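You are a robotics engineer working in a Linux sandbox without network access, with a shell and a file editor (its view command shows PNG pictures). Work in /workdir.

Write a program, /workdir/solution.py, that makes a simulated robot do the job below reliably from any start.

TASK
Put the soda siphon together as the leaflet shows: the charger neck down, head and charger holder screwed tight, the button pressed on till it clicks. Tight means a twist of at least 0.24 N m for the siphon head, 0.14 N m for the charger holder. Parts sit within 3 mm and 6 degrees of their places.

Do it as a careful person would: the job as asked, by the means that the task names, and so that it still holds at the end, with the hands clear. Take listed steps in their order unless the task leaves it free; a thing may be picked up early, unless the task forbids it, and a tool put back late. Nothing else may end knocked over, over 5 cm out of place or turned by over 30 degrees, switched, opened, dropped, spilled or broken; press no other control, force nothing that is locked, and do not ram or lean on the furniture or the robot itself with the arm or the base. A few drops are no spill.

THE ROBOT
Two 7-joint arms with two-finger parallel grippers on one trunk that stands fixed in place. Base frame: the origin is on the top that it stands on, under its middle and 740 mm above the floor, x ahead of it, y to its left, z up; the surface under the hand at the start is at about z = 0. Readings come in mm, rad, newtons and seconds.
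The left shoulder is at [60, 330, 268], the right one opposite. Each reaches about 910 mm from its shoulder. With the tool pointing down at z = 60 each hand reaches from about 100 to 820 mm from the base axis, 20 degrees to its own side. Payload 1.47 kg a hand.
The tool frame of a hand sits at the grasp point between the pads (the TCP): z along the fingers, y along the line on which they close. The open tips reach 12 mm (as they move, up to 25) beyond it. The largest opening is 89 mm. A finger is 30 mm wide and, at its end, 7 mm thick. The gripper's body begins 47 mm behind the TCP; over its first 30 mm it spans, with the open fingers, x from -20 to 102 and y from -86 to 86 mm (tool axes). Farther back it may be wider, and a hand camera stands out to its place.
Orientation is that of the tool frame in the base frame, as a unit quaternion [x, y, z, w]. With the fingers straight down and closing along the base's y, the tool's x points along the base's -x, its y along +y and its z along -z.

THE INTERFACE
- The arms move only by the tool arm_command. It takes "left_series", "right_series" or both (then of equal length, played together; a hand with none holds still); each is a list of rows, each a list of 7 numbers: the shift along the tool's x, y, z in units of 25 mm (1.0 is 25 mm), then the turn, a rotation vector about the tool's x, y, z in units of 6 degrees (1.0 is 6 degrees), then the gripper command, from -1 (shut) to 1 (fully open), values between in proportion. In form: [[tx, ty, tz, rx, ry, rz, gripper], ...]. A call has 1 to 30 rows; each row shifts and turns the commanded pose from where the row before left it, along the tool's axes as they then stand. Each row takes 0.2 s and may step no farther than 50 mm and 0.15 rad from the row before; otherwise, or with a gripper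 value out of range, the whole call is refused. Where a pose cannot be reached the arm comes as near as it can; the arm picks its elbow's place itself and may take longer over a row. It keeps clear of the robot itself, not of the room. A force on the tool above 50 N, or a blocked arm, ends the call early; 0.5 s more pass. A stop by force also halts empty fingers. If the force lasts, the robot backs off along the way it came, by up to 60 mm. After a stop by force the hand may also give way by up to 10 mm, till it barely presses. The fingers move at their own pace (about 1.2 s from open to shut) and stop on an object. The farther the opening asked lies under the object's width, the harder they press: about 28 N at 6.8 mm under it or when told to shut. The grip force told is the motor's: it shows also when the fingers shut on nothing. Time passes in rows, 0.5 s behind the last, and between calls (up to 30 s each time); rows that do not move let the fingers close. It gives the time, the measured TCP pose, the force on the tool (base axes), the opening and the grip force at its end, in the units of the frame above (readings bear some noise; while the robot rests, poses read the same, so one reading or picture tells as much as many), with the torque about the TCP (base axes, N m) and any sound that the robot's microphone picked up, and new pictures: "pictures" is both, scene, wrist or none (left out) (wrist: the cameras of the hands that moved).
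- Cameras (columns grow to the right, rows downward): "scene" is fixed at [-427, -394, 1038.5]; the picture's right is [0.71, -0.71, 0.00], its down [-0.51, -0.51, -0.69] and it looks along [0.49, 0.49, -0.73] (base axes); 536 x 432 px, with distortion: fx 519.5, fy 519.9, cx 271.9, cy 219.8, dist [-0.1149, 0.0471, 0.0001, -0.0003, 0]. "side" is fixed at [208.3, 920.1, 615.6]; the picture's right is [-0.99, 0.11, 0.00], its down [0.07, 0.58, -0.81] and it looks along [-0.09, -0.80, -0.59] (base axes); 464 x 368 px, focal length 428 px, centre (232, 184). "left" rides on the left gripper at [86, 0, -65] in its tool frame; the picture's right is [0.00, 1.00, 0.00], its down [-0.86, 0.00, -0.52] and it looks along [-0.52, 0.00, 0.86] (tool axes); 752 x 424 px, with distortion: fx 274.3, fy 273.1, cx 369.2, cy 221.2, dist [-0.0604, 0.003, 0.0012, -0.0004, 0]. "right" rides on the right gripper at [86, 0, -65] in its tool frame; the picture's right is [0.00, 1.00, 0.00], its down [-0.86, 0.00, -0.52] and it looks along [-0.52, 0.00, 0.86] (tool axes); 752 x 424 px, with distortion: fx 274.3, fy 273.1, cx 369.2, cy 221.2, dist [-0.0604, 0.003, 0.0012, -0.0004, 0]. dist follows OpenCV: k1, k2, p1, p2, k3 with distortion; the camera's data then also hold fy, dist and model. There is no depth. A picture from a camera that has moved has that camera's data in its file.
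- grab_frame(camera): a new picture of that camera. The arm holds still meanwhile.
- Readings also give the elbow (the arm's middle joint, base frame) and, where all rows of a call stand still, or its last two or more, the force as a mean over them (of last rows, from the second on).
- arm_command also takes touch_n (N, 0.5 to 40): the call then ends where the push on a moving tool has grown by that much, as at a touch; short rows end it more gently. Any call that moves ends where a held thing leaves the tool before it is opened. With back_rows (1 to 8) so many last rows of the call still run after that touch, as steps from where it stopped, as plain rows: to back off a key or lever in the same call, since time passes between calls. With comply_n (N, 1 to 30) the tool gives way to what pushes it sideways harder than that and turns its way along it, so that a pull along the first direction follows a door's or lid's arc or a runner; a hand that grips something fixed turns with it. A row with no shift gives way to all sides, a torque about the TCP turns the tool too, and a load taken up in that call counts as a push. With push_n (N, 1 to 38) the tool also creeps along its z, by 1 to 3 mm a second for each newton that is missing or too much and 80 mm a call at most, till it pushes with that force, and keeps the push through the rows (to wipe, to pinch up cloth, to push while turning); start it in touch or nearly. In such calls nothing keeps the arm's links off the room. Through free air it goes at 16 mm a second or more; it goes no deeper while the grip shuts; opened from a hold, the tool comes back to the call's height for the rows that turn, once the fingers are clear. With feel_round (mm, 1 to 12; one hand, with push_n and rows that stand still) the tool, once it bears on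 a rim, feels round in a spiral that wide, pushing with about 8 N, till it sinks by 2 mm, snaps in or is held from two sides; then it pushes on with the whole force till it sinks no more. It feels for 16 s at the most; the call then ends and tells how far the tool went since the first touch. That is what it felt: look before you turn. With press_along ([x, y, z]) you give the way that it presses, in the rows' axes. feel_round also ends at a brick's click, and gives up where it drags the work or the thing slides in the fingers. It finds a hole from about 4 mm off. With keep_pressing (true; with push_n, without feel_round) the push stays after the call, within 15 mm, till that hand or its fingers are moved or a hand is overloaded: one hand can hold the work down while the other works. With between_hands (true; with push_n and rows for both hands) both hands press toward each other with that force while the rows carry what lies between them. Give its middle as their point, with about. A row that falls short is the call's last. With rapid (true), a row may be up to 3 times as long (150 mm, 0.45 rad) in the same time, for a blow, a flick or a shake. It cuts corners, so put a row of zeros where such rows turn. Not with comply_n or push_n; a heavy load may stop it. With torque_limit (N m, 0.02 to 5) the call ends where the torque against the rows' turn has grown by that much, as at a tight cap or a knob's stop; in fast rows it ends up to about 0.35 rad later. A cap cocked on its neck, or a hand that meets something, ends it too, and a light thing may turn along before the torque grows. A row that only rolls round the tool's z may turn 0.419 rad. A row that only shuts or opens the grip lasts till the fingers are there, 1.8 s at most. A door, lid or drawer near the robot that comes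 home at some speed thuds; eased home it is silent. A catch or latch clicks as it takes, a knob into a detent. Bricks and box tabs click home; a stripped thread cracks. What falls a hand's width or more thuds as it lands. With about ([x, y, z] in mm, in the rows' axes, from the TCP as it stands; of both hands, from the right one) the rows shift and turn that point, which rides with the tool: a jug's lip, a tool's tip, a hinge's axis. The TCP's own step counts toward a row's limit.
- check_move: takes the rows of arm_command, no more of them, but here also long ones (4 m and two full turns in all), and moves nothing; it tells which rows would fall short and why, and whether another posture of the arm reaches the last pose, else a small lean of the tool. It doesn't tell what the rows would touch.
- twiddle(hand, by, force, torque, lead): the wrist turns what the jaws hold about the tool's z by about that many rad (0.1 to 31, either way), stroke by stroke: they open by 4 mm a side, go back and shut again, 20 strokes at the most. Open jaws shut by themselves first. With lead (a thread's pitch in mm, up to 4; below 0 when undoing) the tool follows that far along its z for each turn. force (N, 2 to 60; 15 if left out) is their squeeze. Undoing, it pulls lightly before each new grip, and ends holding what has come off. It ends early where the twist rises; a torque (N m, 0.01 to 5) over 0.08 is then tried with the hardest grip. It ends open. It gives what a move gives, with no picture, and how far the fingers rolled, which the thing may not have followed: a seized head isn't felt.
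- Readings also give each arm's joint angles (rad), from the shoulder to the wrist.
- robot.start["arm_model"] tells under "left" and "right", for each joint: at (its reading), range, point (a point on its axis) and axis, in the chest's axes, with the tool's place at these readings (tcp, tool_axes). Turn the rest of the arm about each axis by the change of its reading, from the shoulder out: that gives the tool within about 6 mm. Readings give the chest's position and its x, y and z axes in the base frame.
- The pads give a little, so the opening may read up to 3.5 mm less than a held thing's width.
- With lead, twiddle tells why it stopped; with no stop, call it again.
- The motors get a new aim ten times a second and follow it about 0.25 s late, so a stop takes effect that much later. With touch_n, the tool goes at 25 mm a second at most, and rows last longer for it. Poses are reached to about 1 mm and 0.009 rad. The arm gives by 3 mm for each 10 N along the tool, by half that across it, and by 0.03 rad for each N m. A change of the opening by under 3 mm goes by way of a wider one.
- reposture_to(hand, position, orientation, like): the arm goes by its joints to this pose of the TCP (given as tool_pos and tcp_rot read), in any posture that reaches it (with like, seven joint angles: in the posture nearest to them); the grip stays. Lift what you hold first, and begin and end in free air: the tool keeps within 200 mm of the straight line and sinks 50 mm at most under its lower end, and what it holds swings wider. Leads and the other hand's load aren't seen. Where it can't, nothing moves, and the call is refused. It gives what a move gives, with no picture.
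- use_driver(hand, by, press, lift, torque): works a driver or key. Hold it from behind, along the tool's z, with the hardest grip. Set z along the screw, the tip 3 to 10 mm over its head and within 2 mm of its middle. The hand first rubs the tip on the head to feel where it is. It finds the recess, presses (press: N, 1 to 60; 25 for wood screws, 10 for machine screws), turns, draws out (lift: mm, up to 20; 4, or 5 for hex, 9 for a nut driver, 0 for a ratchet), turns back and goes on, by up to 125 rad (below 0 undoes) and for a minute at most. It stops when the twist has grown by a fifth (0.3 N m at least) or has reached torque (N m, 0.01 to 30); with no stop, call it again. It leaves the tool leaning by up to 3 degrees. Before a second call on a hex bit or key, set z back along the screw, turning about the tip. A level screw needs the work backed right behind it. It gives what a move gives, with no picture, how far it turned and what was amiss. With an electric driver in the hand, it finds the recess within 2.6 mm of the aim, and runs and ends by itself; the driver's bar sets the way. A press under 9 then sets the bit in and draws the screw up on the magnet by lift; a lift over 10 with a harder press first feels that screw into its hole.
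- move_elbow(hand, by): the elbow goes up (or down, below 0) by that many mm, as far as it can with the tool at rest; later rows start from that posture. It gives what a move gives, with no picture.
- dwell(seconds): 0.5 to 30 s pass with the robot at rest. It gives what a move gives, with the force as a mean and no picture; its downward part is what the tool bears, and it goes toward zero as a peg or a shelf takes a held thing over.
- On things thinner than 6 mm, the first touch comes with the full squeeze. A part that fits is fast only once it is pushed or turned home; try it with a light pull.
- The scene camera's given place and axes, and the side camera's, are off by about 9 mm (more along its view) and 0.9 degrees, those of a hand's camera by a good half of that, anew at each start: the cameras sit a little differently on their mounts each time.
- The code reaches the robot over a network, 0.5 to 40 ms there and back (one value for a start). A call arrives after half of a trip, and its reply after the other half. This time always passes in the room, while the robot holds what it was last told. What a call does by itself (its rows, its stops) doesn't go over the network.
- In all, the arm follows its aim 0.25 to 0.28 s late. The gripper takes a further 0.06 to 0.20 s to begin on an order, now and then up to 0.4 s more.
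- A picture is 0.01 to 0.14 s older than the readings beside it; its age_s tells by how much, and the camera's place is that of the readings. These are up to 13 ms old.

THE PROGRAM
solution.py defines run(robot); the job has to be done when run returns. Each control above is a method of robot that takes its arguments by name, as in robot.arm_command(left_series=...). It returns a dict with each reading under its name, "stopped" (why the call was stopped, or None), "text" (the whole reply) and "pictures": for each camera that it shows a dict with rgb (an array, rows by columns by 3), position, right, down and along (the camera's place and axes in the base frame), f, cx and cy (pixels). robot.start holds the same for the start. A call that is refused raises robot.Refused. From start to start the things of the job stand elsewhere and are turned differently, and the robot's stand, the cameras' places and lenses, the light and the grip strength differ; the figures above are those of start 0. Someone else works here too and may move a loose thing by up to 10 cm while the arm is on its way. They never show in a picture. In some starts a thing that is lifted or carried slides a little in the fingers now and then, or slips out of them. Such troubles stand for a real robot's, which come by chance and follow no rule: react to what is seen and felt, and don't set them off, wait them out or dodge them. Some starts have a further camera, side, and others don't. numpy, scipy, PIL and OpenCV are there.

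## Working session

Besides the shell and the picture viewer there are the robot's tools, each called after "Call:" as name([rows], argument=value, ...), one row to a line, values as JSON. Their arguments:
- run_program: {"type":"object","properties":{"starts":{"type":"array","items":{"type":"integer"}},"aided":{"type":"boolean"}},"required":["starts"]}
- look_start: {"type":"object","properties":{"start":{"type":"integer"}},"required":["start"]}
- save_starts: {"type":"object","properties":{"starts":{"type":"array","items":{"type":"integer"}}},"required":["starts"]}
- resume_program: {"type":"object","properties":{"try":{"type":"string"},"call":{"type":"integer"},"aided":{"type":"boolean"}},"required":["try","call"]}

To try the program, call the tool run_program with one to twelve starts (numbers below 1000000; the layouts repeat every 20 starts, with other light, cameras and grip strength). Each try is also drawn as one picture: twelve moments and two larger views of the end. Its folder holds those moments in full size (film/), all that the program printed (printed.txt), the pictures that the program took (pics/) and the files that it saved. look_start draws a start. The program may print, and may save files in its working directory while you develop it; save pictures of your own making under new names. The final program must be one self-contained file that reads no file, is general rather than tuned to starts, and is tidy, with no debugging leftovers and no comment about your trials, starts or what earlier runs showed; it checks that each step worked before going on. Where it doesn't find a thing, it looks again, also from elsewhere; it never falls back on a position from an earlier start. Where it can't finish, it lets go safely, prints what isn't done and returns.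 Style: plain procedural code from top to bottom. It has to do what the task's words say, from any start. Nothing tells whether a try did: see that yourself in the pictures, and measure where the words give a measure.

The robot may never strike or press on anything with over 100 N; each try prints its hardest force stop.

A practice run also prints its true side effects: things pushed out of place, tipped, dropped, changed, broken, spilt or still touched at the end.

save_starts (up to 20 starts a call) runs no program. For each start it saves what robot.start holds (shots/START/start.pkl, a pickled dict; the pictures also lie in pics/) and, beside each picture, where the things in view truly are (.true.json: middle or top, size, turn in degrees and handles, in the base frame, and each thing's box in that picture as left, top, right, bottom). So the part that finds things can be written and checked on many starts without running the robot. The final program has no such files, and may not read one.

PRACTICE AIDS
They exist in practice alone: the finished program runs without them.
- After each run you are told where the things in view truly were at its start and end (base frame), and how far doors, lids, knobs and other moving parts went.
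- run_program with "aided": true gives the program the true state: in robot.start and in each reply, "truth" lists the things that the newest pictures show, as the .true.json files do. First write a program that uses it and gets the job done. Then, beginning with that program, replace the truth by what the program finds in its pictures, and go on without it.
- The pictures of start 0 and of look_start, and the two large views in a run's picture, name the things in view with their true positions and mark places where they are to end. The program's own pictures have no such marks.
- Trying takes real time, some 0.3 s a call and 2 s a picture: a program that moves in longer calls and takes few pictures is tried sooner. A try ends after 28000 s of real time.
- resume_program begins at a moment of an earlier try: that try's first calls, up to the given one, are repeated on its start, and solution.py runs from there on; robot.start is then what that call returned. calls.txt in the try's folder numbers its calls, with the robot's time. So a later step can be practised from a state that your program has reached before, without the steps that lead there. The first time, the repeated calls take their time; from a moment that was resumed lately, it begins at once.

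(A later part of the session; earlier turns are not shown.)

View /workdir/v/l.png

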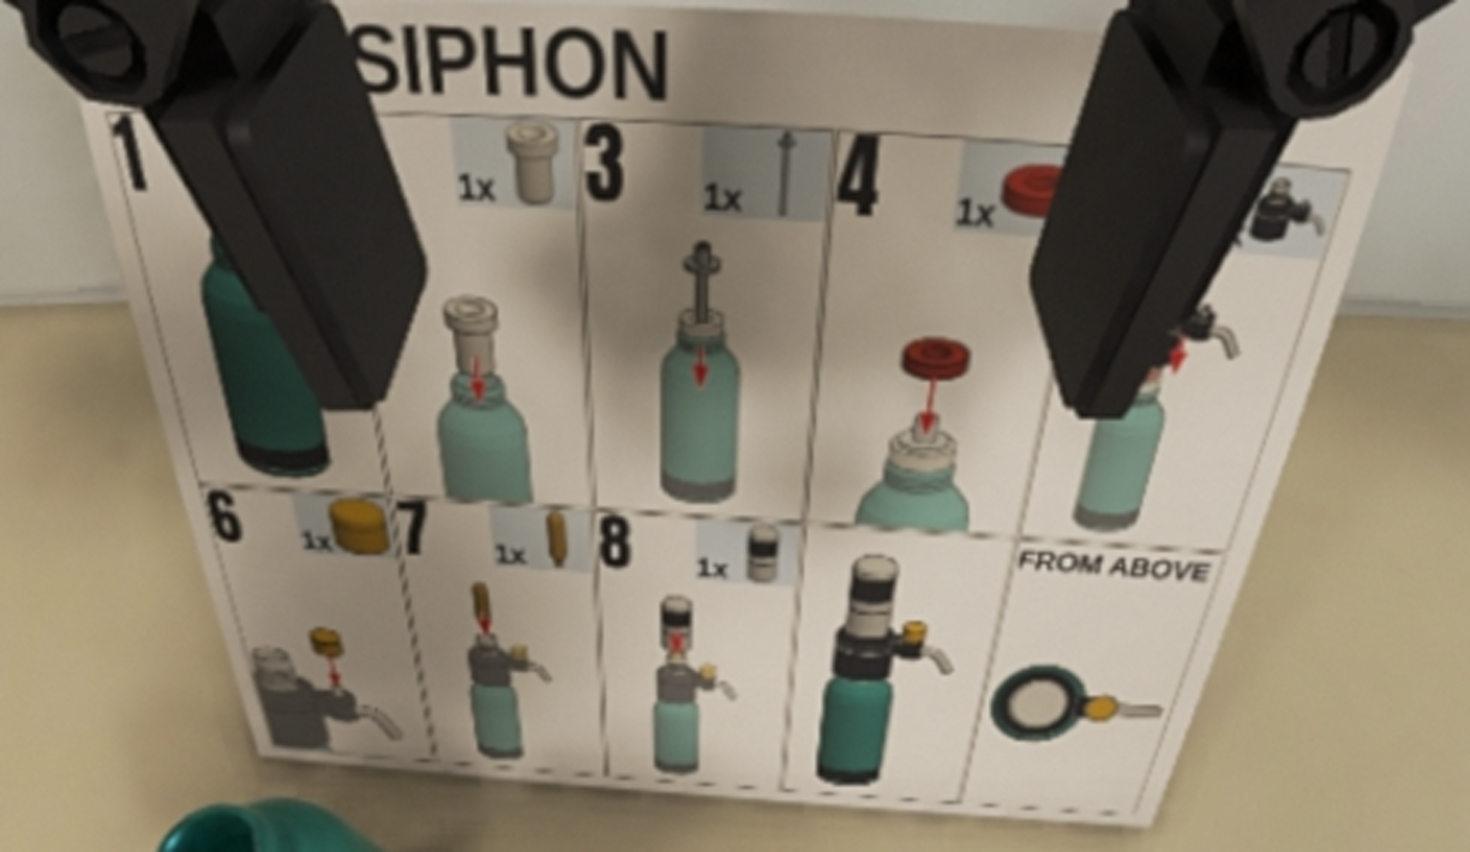

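View /workdir/v/m0.png

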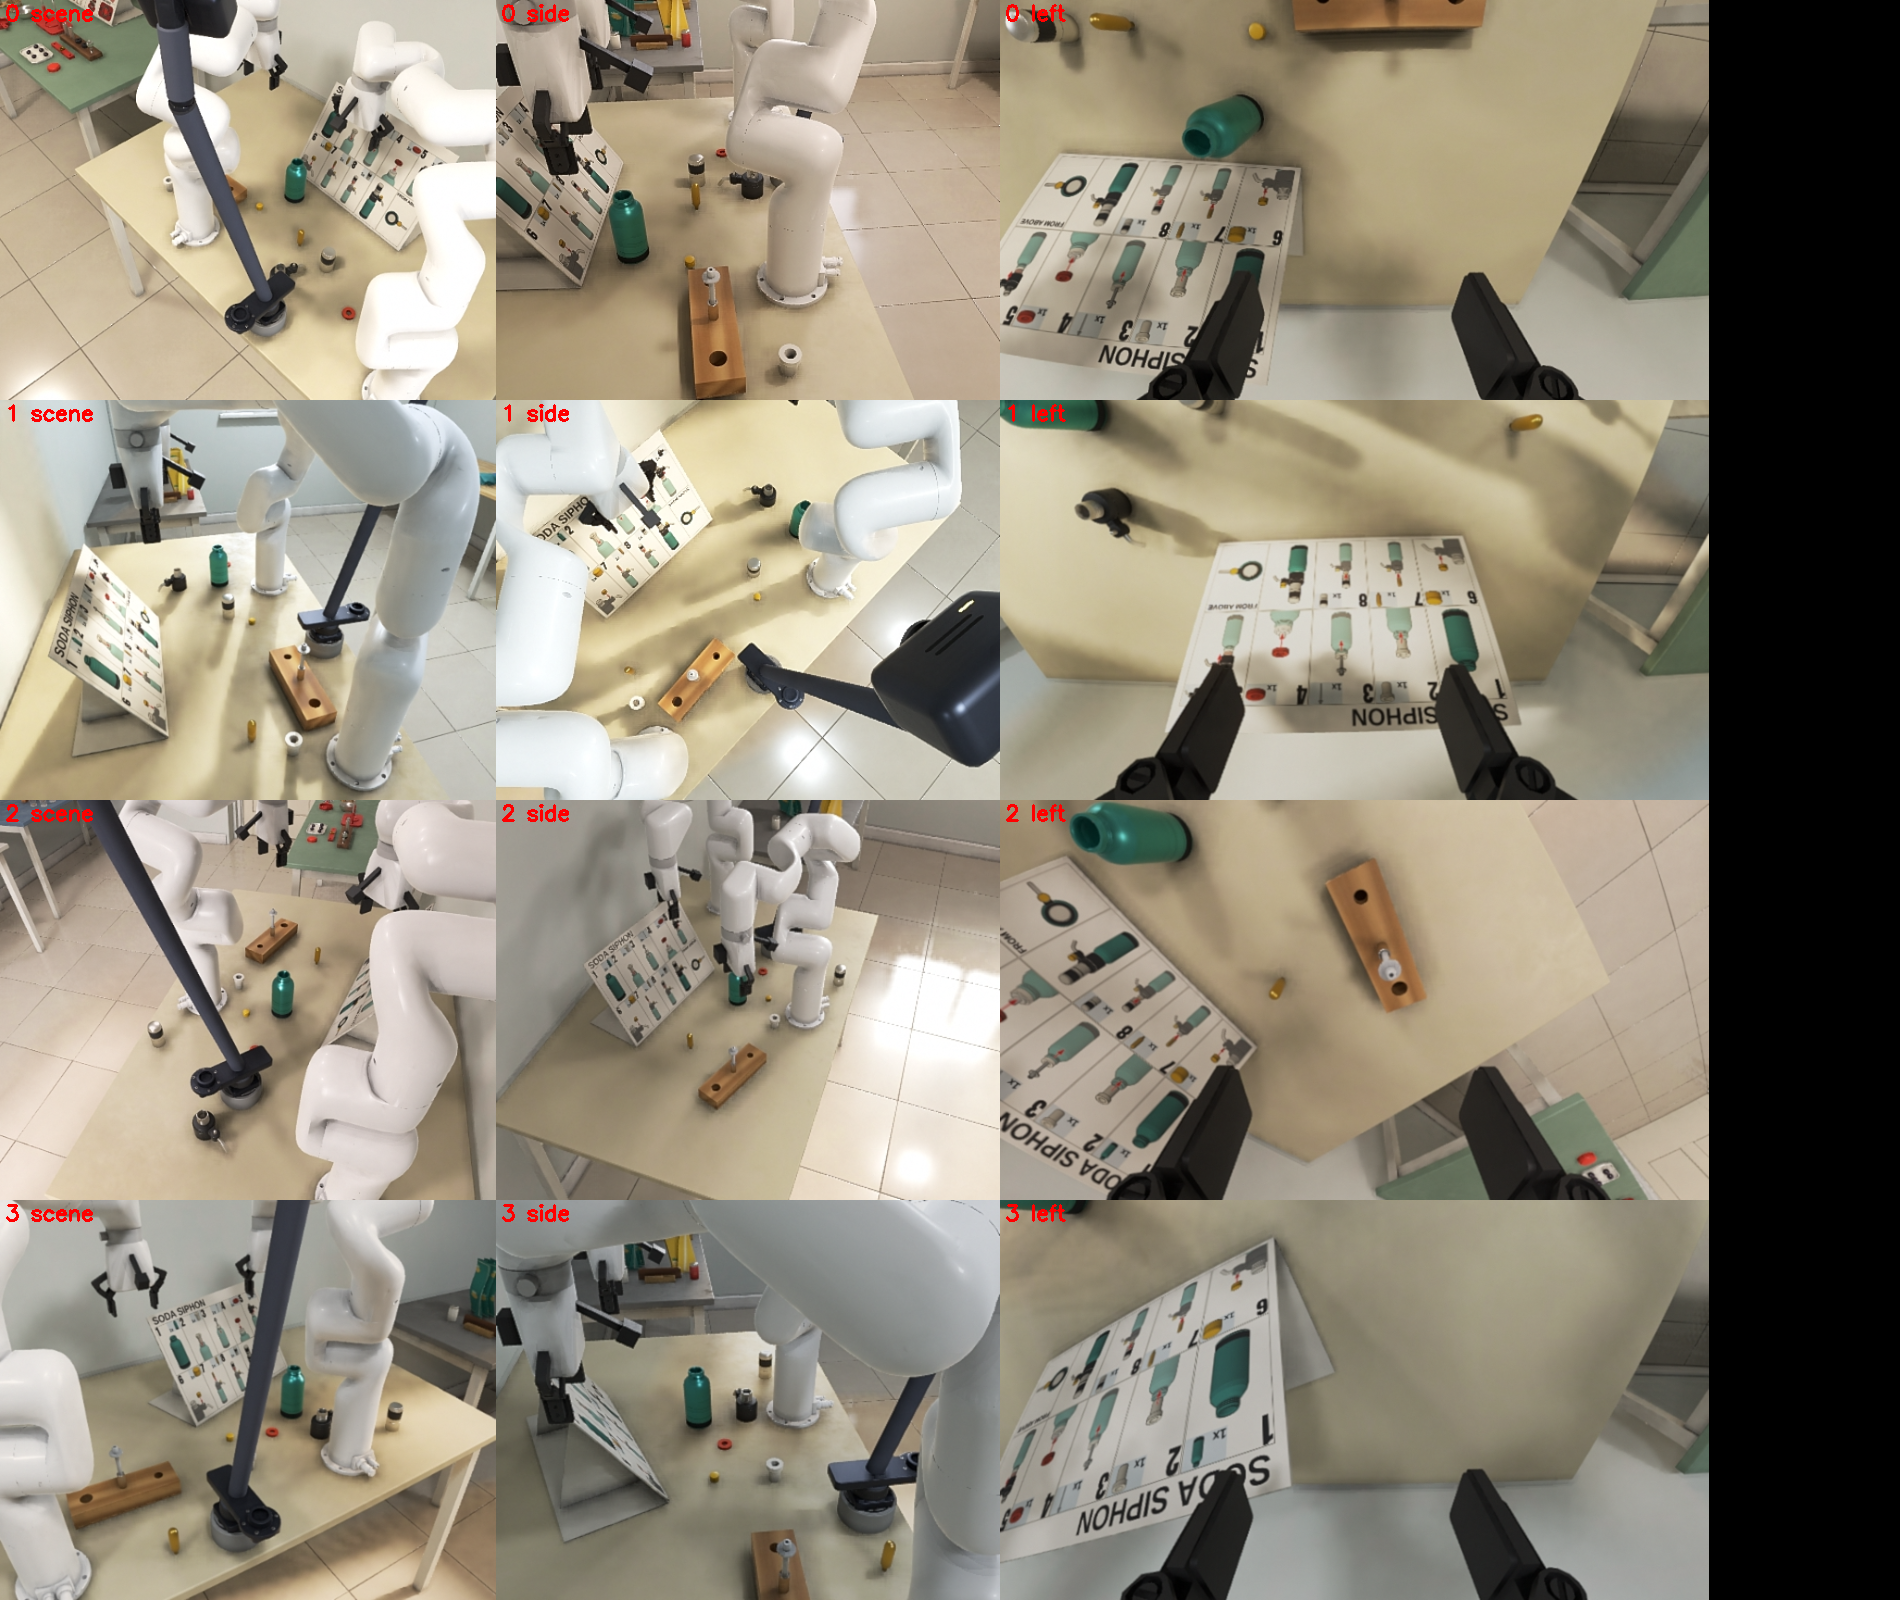

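View /workdir/v/m1.png

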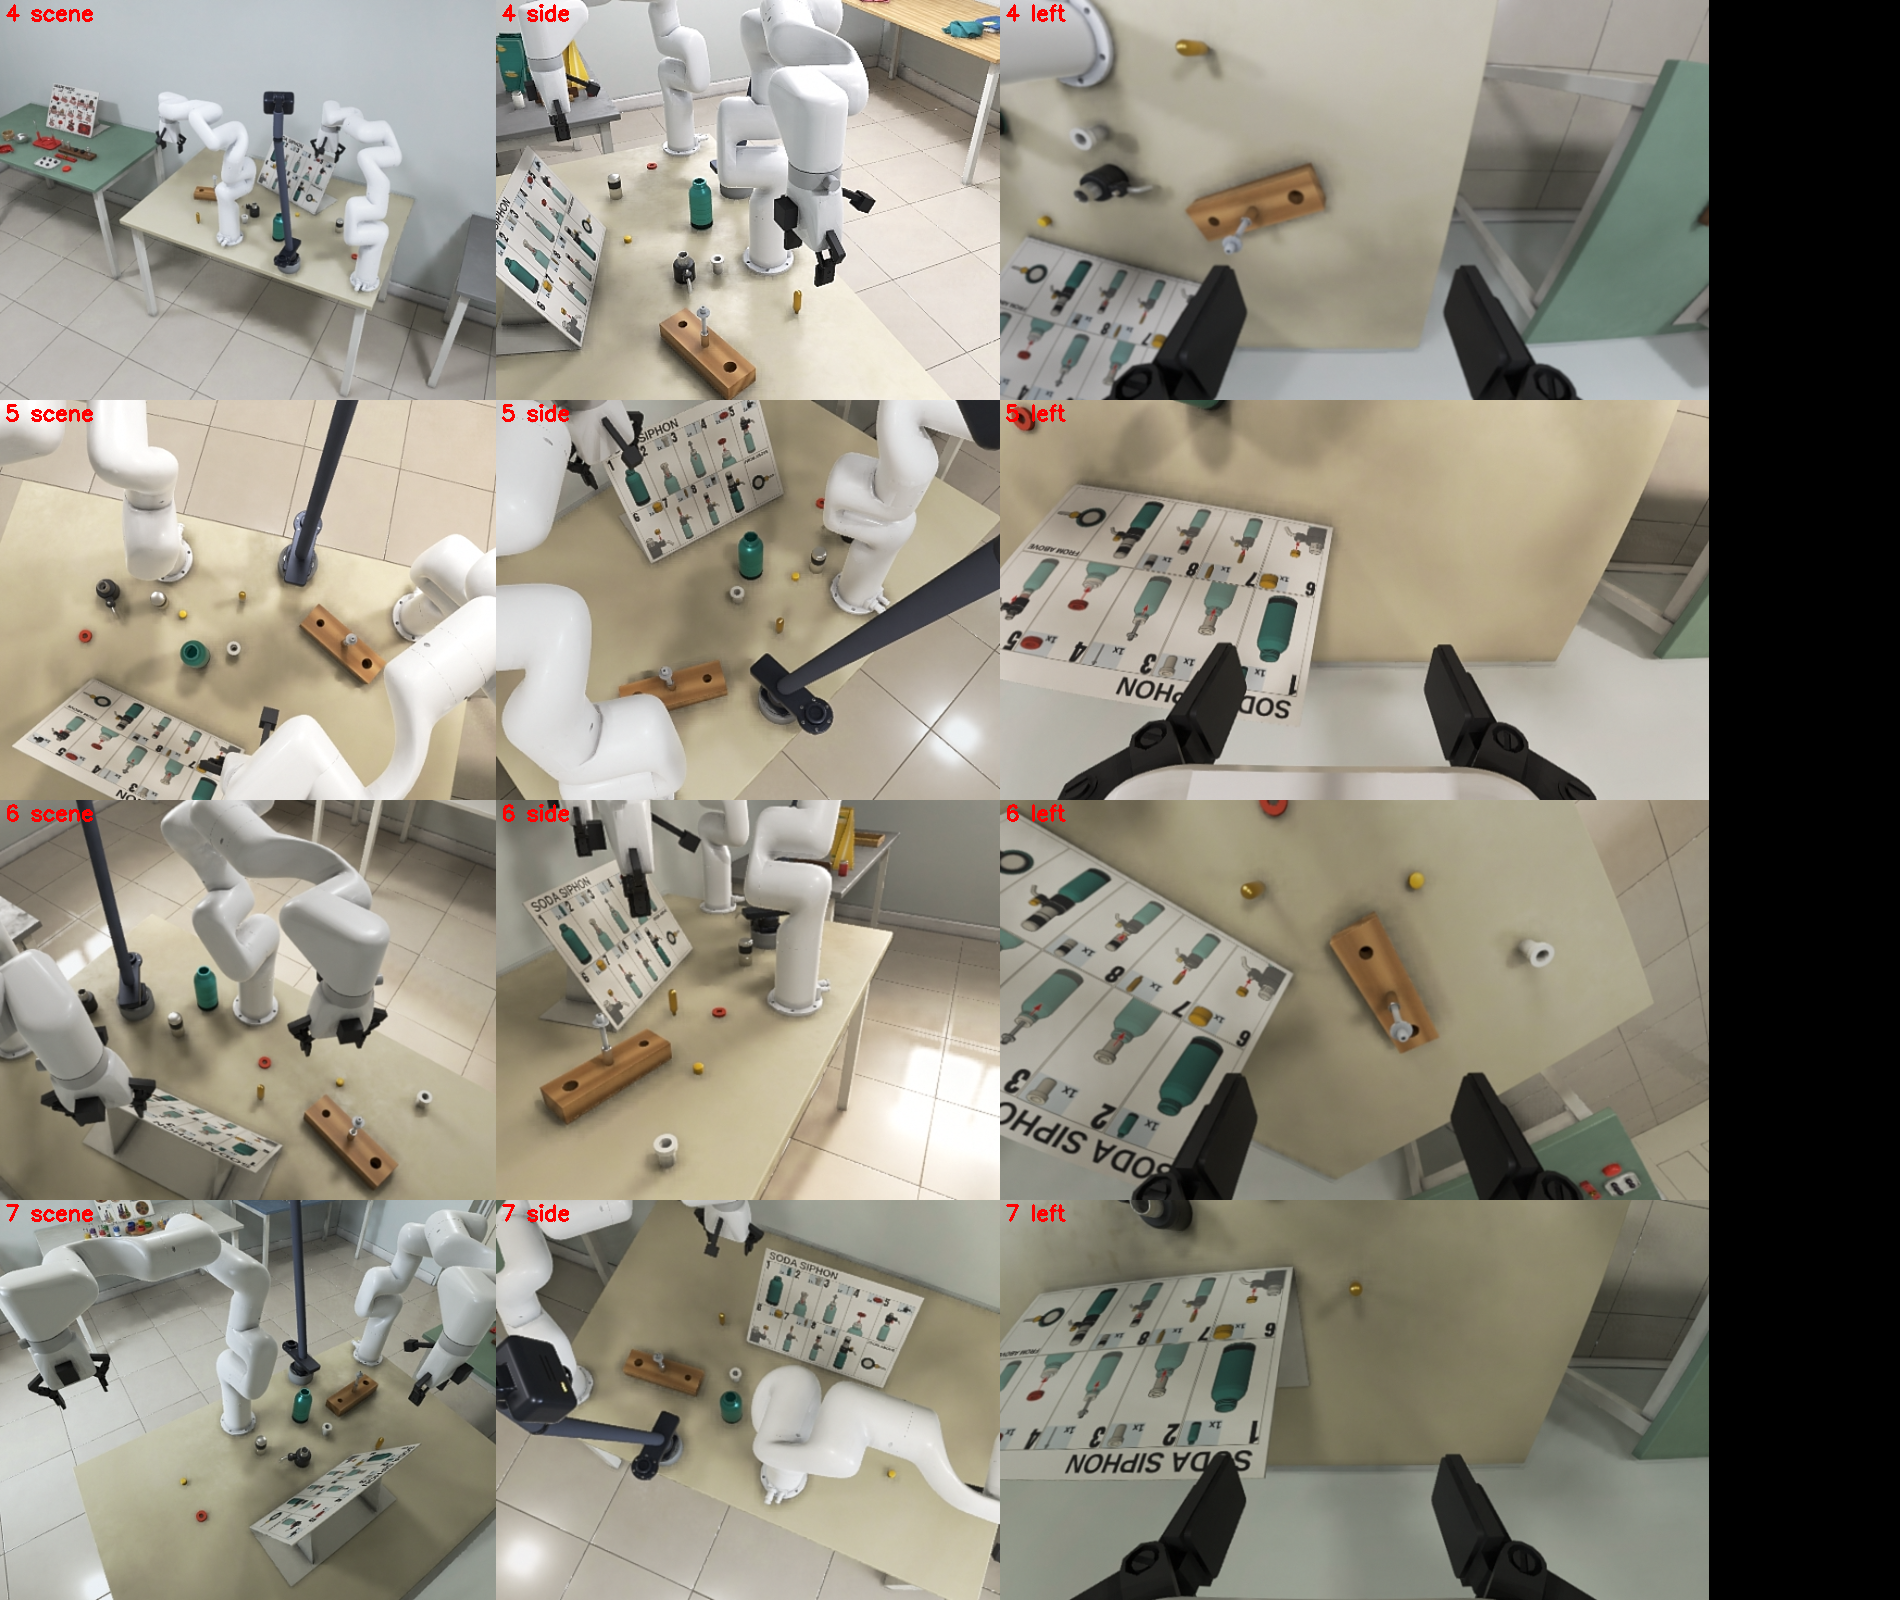

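View /workdir/v/m2.png

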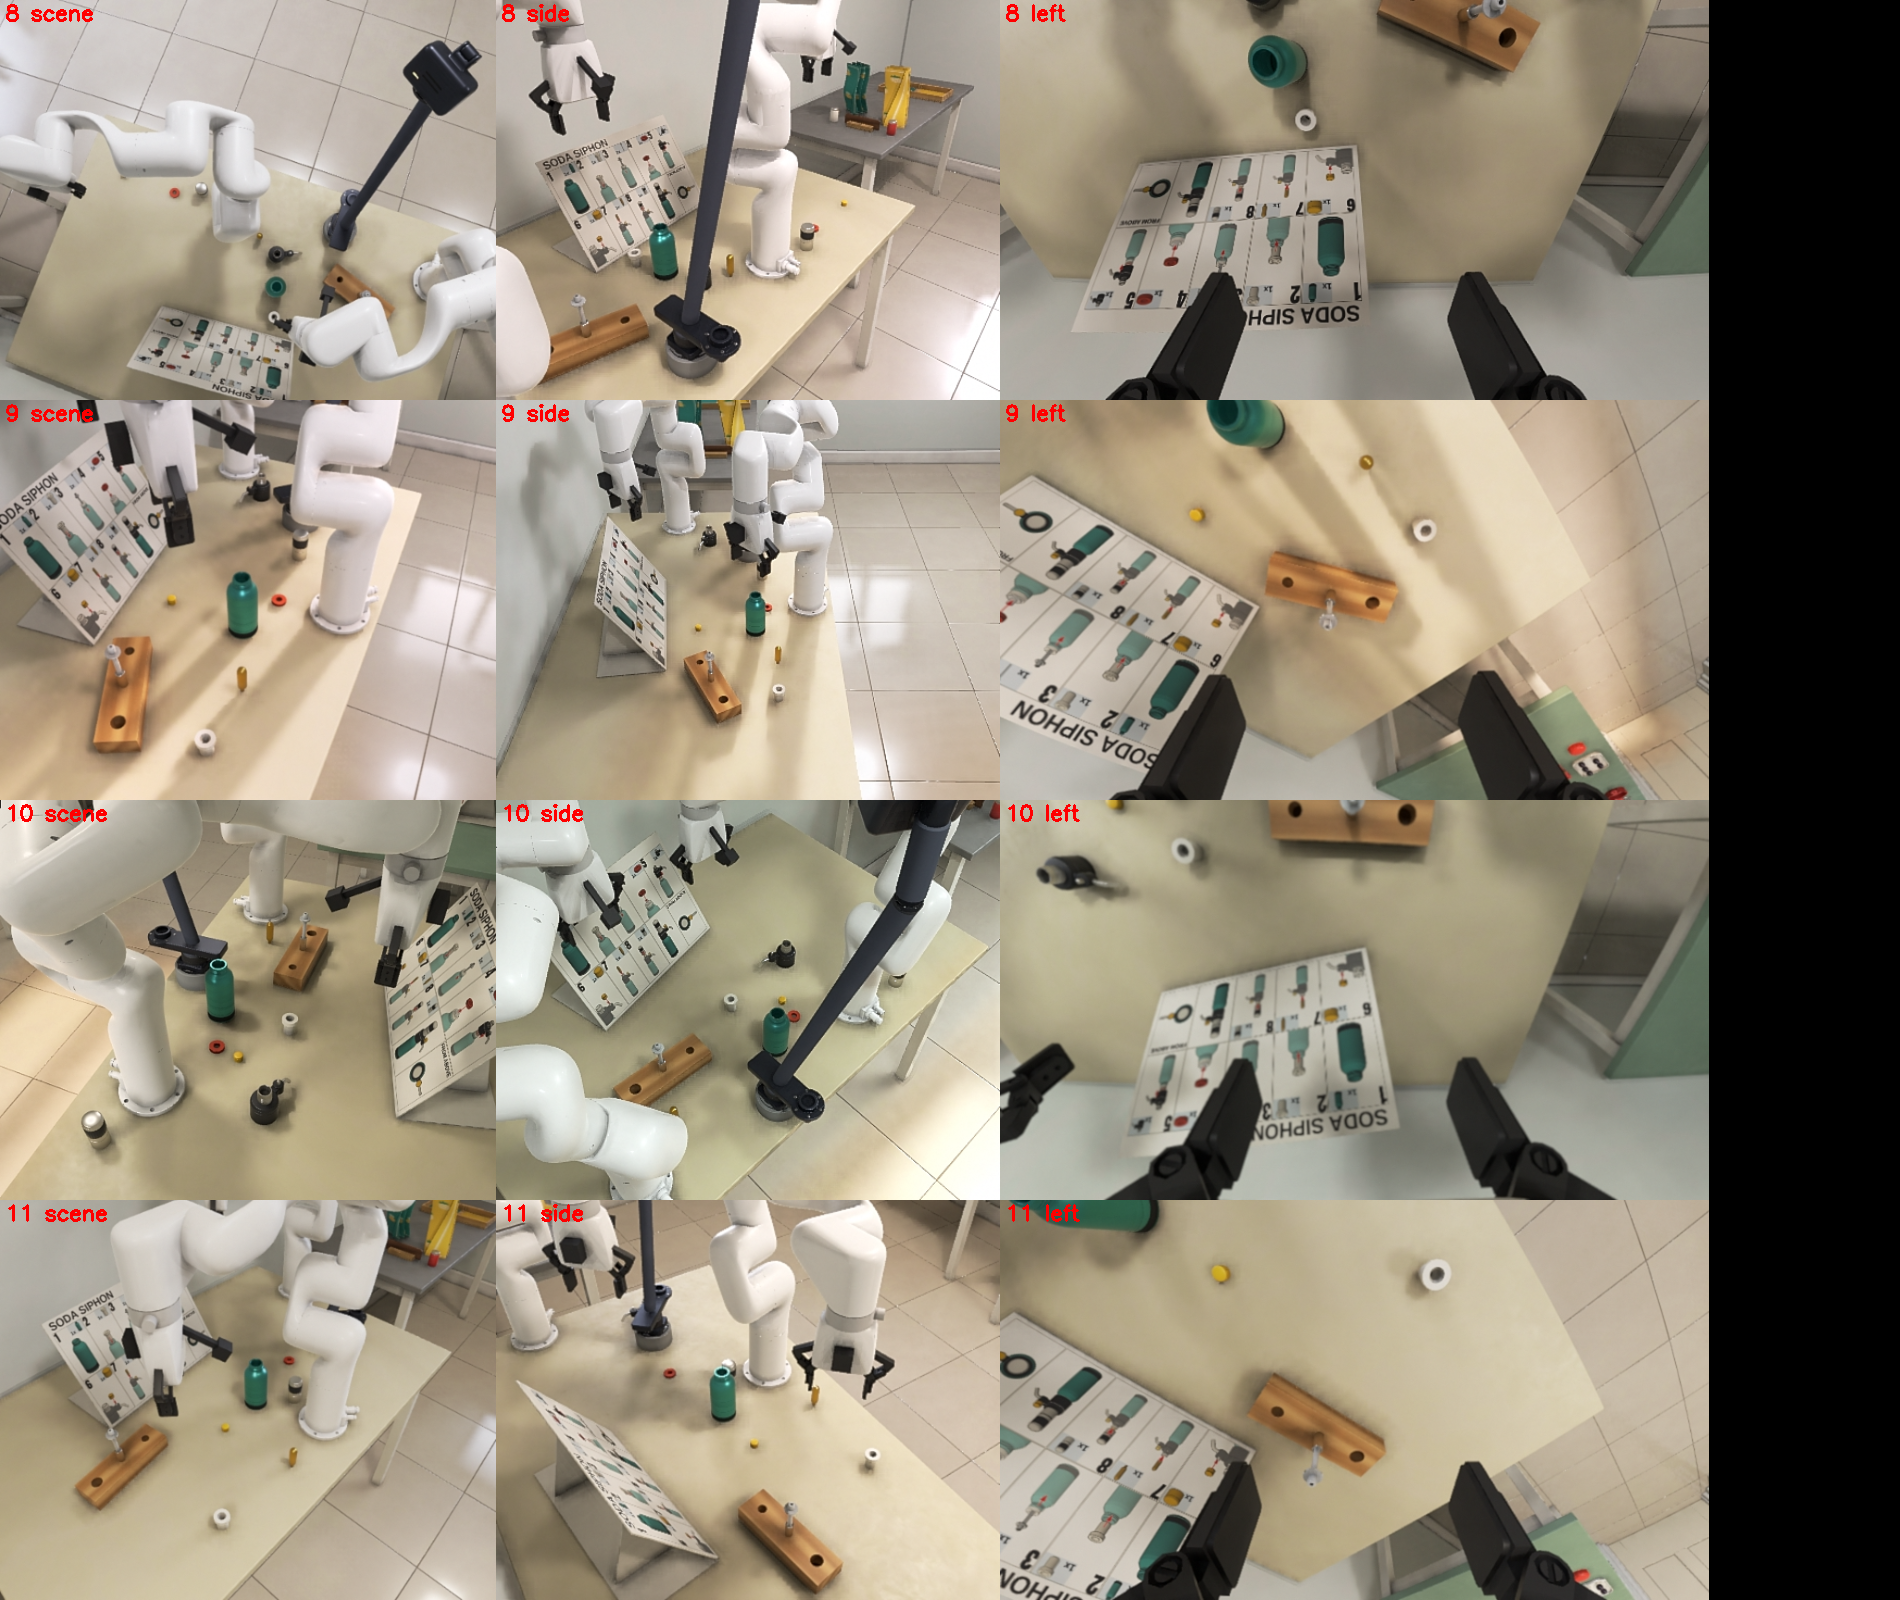

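View /workdir/v/m3.png

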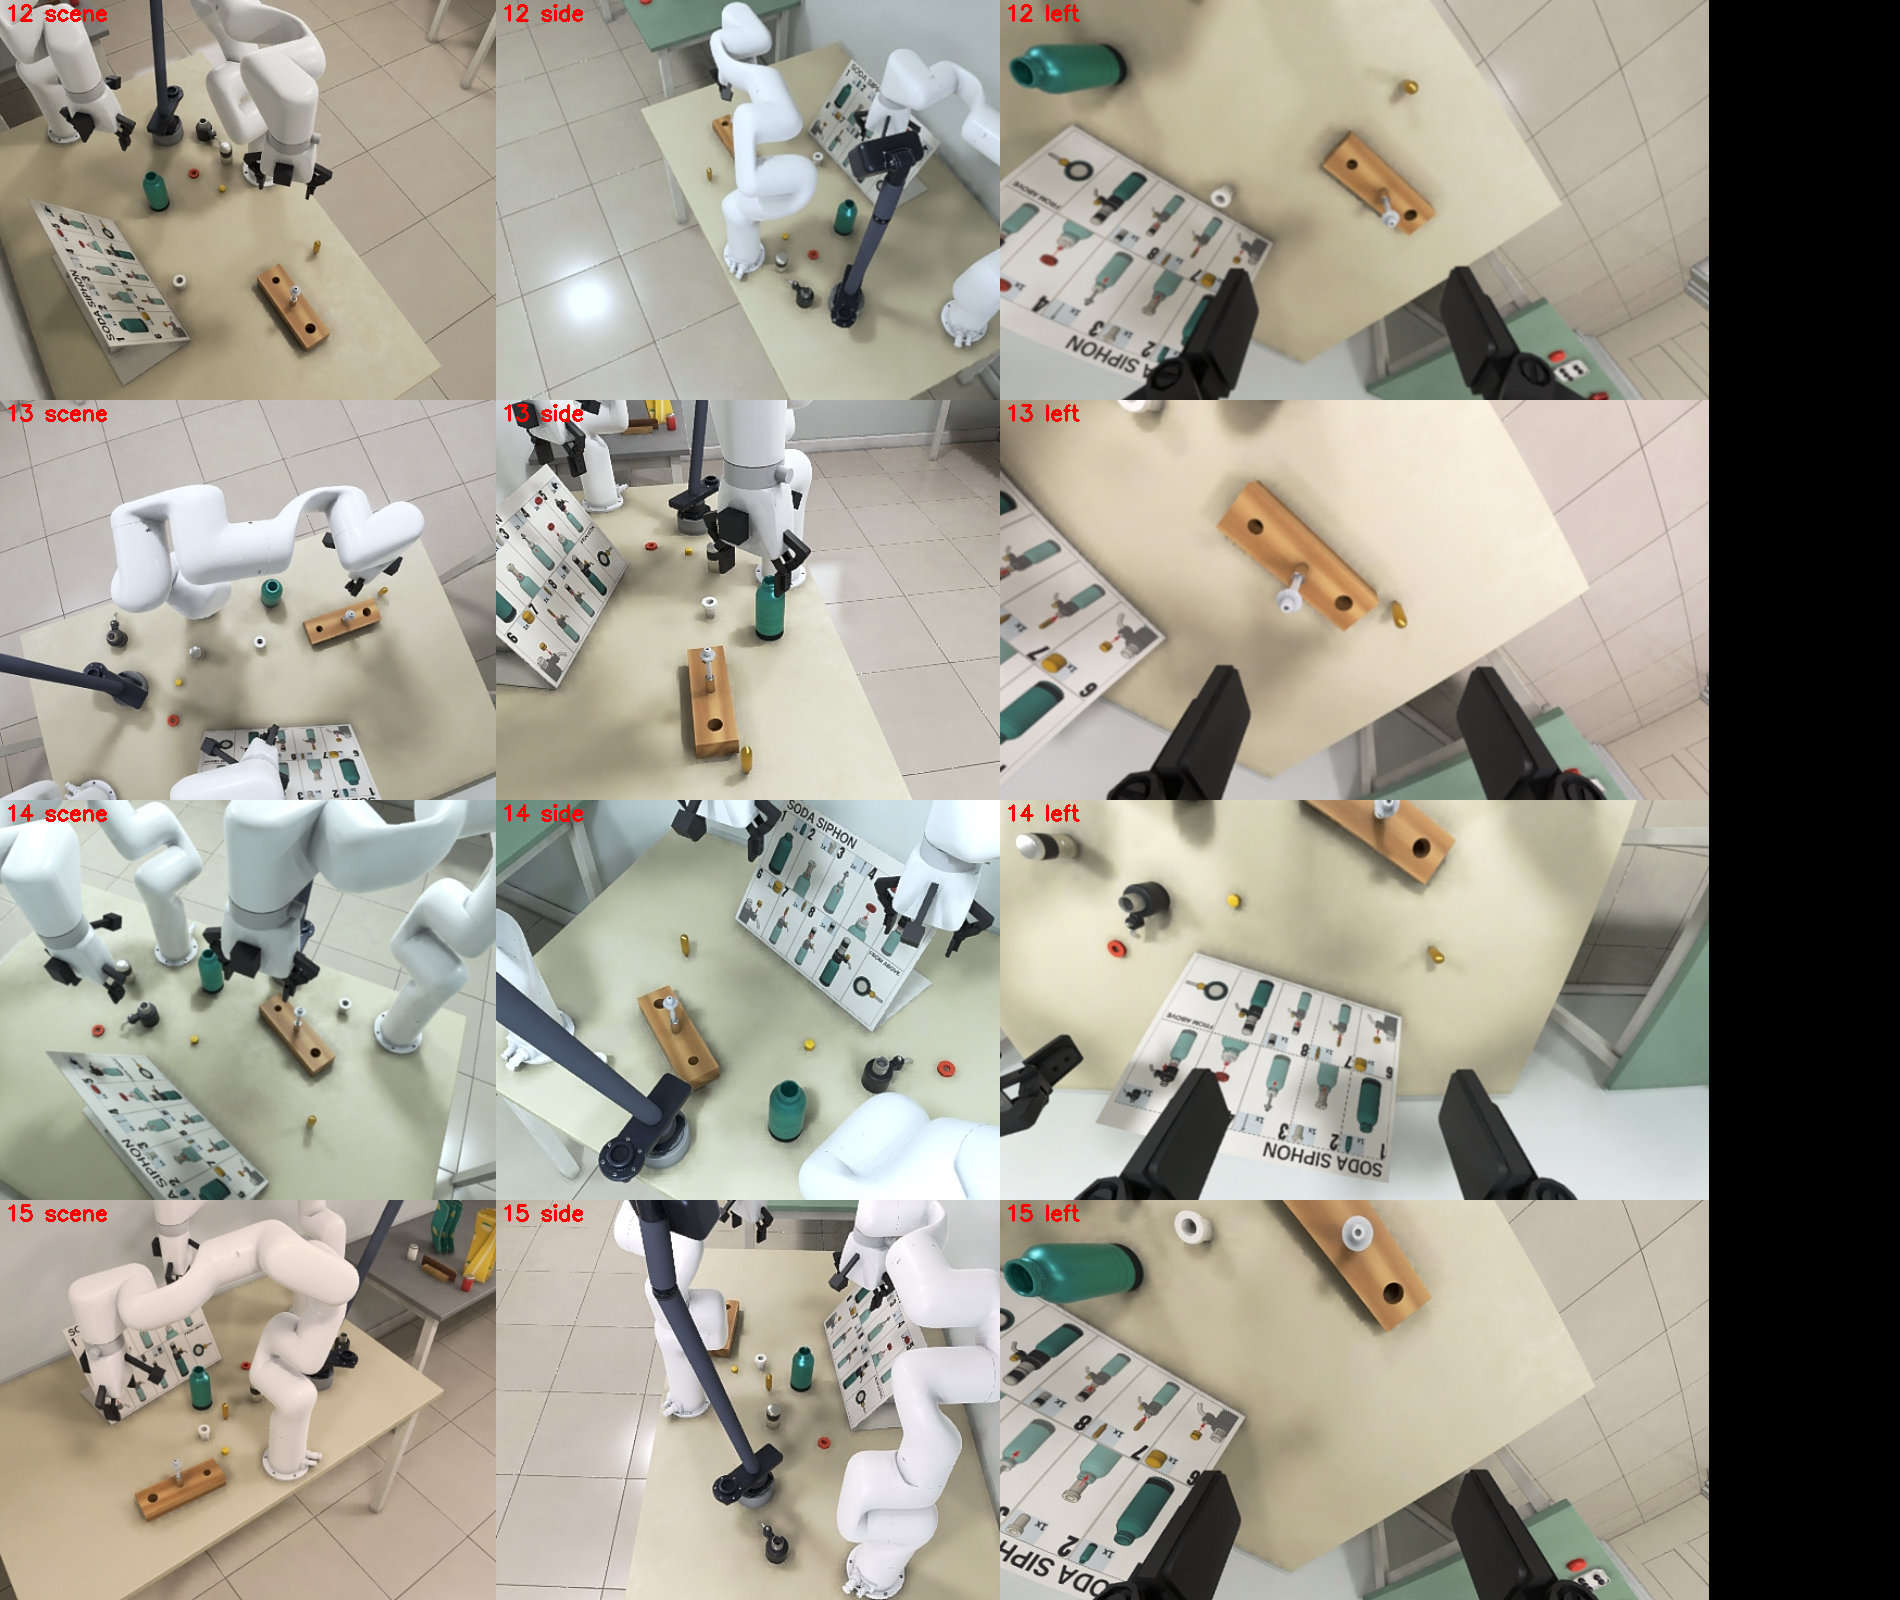

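View /workdir/v/m4.png

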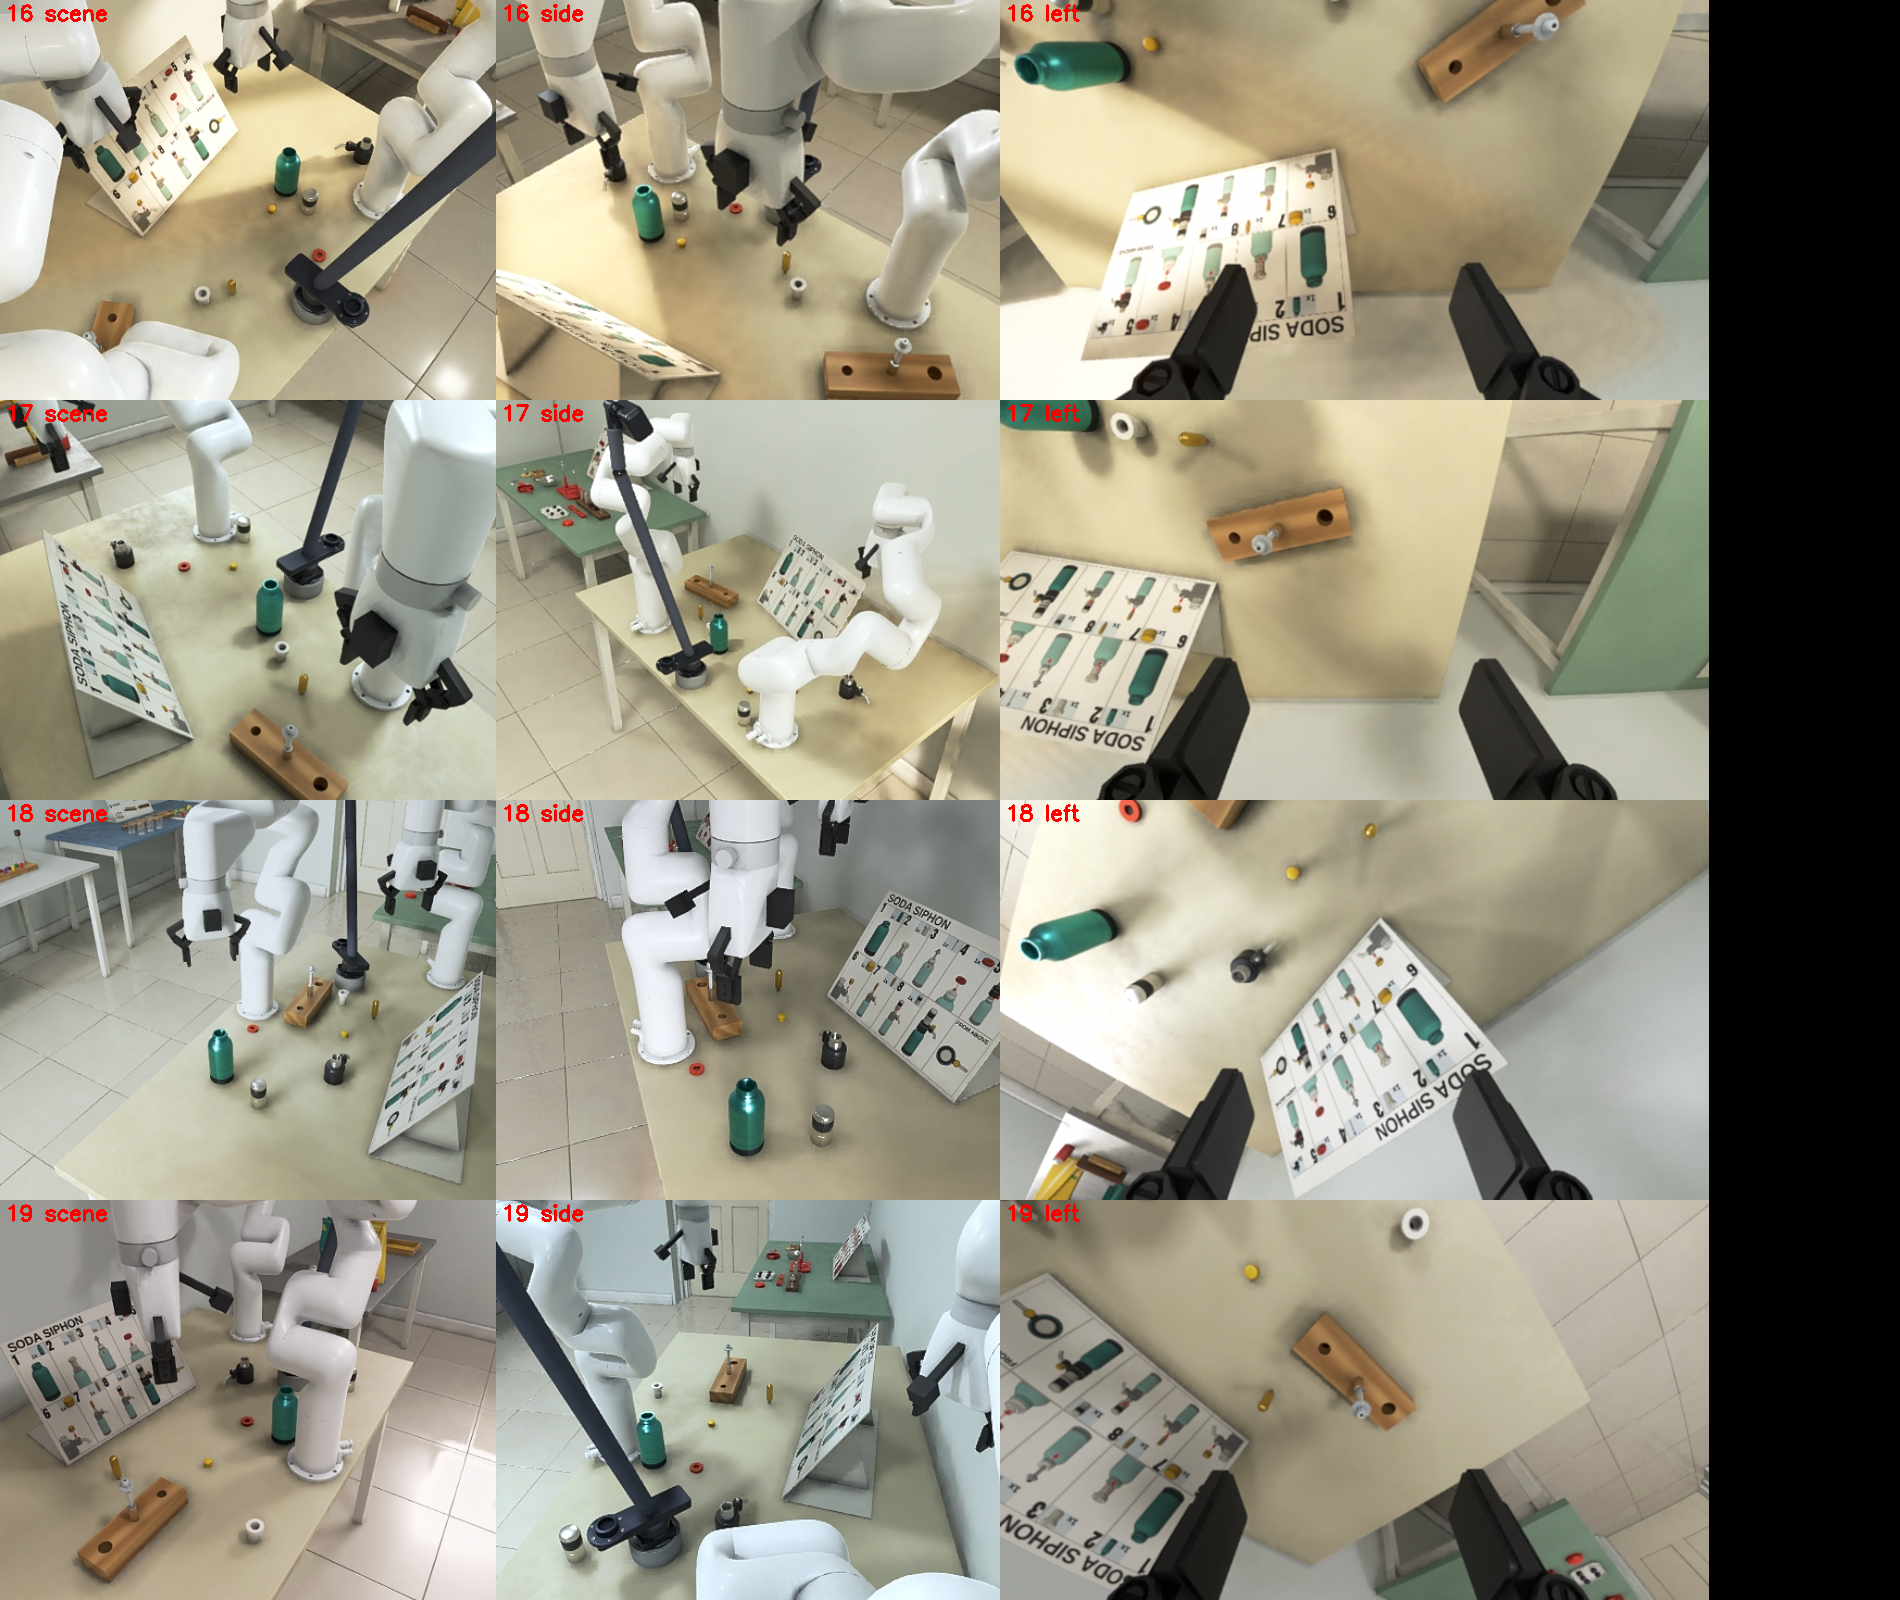

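```bash
cd /workdir; mkdir -p dev; cat > dev/base0.py <<'E'
import math, json, pickle, time
import numpy as np, cv2
from scipy.spatial.transform import Rotation as Rot

def down(yaw=0.0, tilt=0.0):
    """tool pointing down; camera side (tool x) points to azimuth yaw+180; tilt leans z toward yaw"""
    R0=np.diag([-1.,1,-1])
    return Rot.from_euler('z',yaw,degrees=True).as_matrix()@Rot.from_euler('y',-tilt,degrees=True).as_matrix()@R0

class B: pass
S=B()
def init(robot):
    S.r=robot; S.last=robot.start; S.grip={'left':1.0,'right':1.0}; S.n=0
def pose(h):
    return np.array(S.last[h+'_tool_pos'],float), Rot.from_quat(S.last[h+'_tcp_rot']).as_matrix()
def rows_to(p0,R0,p1,R1,g,step=40,ang=0.12):
    rv=Rot.from_matrix(R0.T@R1).as_rotvec()
    n=max(1,math.ceil(np.linalg.norm(p1-p0)/step),math.ceil(np.linalg.norm(rv)/ang))
    rows=[];R=R0
    for i in range(n):
        d=R.T@(p1-p0)/n
        rows.append([*map(float,d/25),*map(float,np.degrees(rv/n)/6),g])
        R=R@Rot.from_rotvec(rv/n).as_matrix()
    return rows
def cmd(h,rows,**k):
    for i in range(0,len(rows),30):
        S.last=S.r.arm_command(**{h+'_series':rows[i:i+30]},**k)
        if S.last['stopped']: print('STOP',S.last['stopped']); break
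    return S.last
def move(h,p,R=None,step=40,ang=0.12,**k):
    p0,R0=pose(h)
    if R is None: R=R0
    cmd(h,rows_to(p0,R0,np.array(p,float),R,S.grip[h],step,ang),**k)
    p1,R1=pose(h)
    print(h,'move',np.round(p,1),'err',np.round(p1-p,1),'rot',round(np.degrees(Rot.from_matrix(R.T@R1).magnitude()),2),'t',S.last['time_s'],'q',S.last[h+'_joint angles'])
def grip(h,g):
    S.grip[h]=g
    cmd(h,[[0,0,0,0,0,0,g]])
    print(h,'grip',g,S.last[h+'_opening'],S.last[h+'_gripper_force'])
def snap(cam,name):
    r=S.r.grab_frame(camera=cam)
    pickle.dump(r,open(f'{name}.pkl','wb'))
    return r
def truth(r=None):
    return {t['name']:t for t in (r or S.r.start)['truth']}
E
cat dev/base0.py > solution.py; cat >> solution.py <<'E'
def look(h,tgt,yaw,tilt,dist,name):
    R=down(yaw,tilt)
    al=R@np.array([-0.517,0,0.856])
    p=np.array(tgt)-al*dist-R@np.array([86,0,-65.])
    p0,R0=pose(h)
    z=max(p0[2],p[2],230)
    move(h,[p0[0],p0[1],z]); move(h,[p[0],p[1],z],R); move(h,p,R)
    return snap(h,name)
def run(robot):
    init(robot)
    print(robot.start['truth'])
    print([a for a in dir(robot) if not a.startswith('_')])
    r=robot.check_move(right_series=[[0,0,4,0,0,0,1],[10,0,0,0,0,0,1],[10,0,0,0,0,0,1]])
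    print(r)
    move('left',[300,350,400])
    print(S.last['text'])
    r=look('right',[394,-205,60],0,0,160,'head1')
    print({k:v for k,v in r.items() if k!='pictures'})
    look('right',[394,-205,50],40,25,170,'head2')
    look('right',[448,-432,50],20,25,170,'holder1')
    look('right',[334,-496,135],-20,0,150,'bottle1')
    look('right',[334,-496,125],-20,25,160,'bottle2')
    move('right',[350,-450,350],down(0))
E
```

```text
(no output)
```

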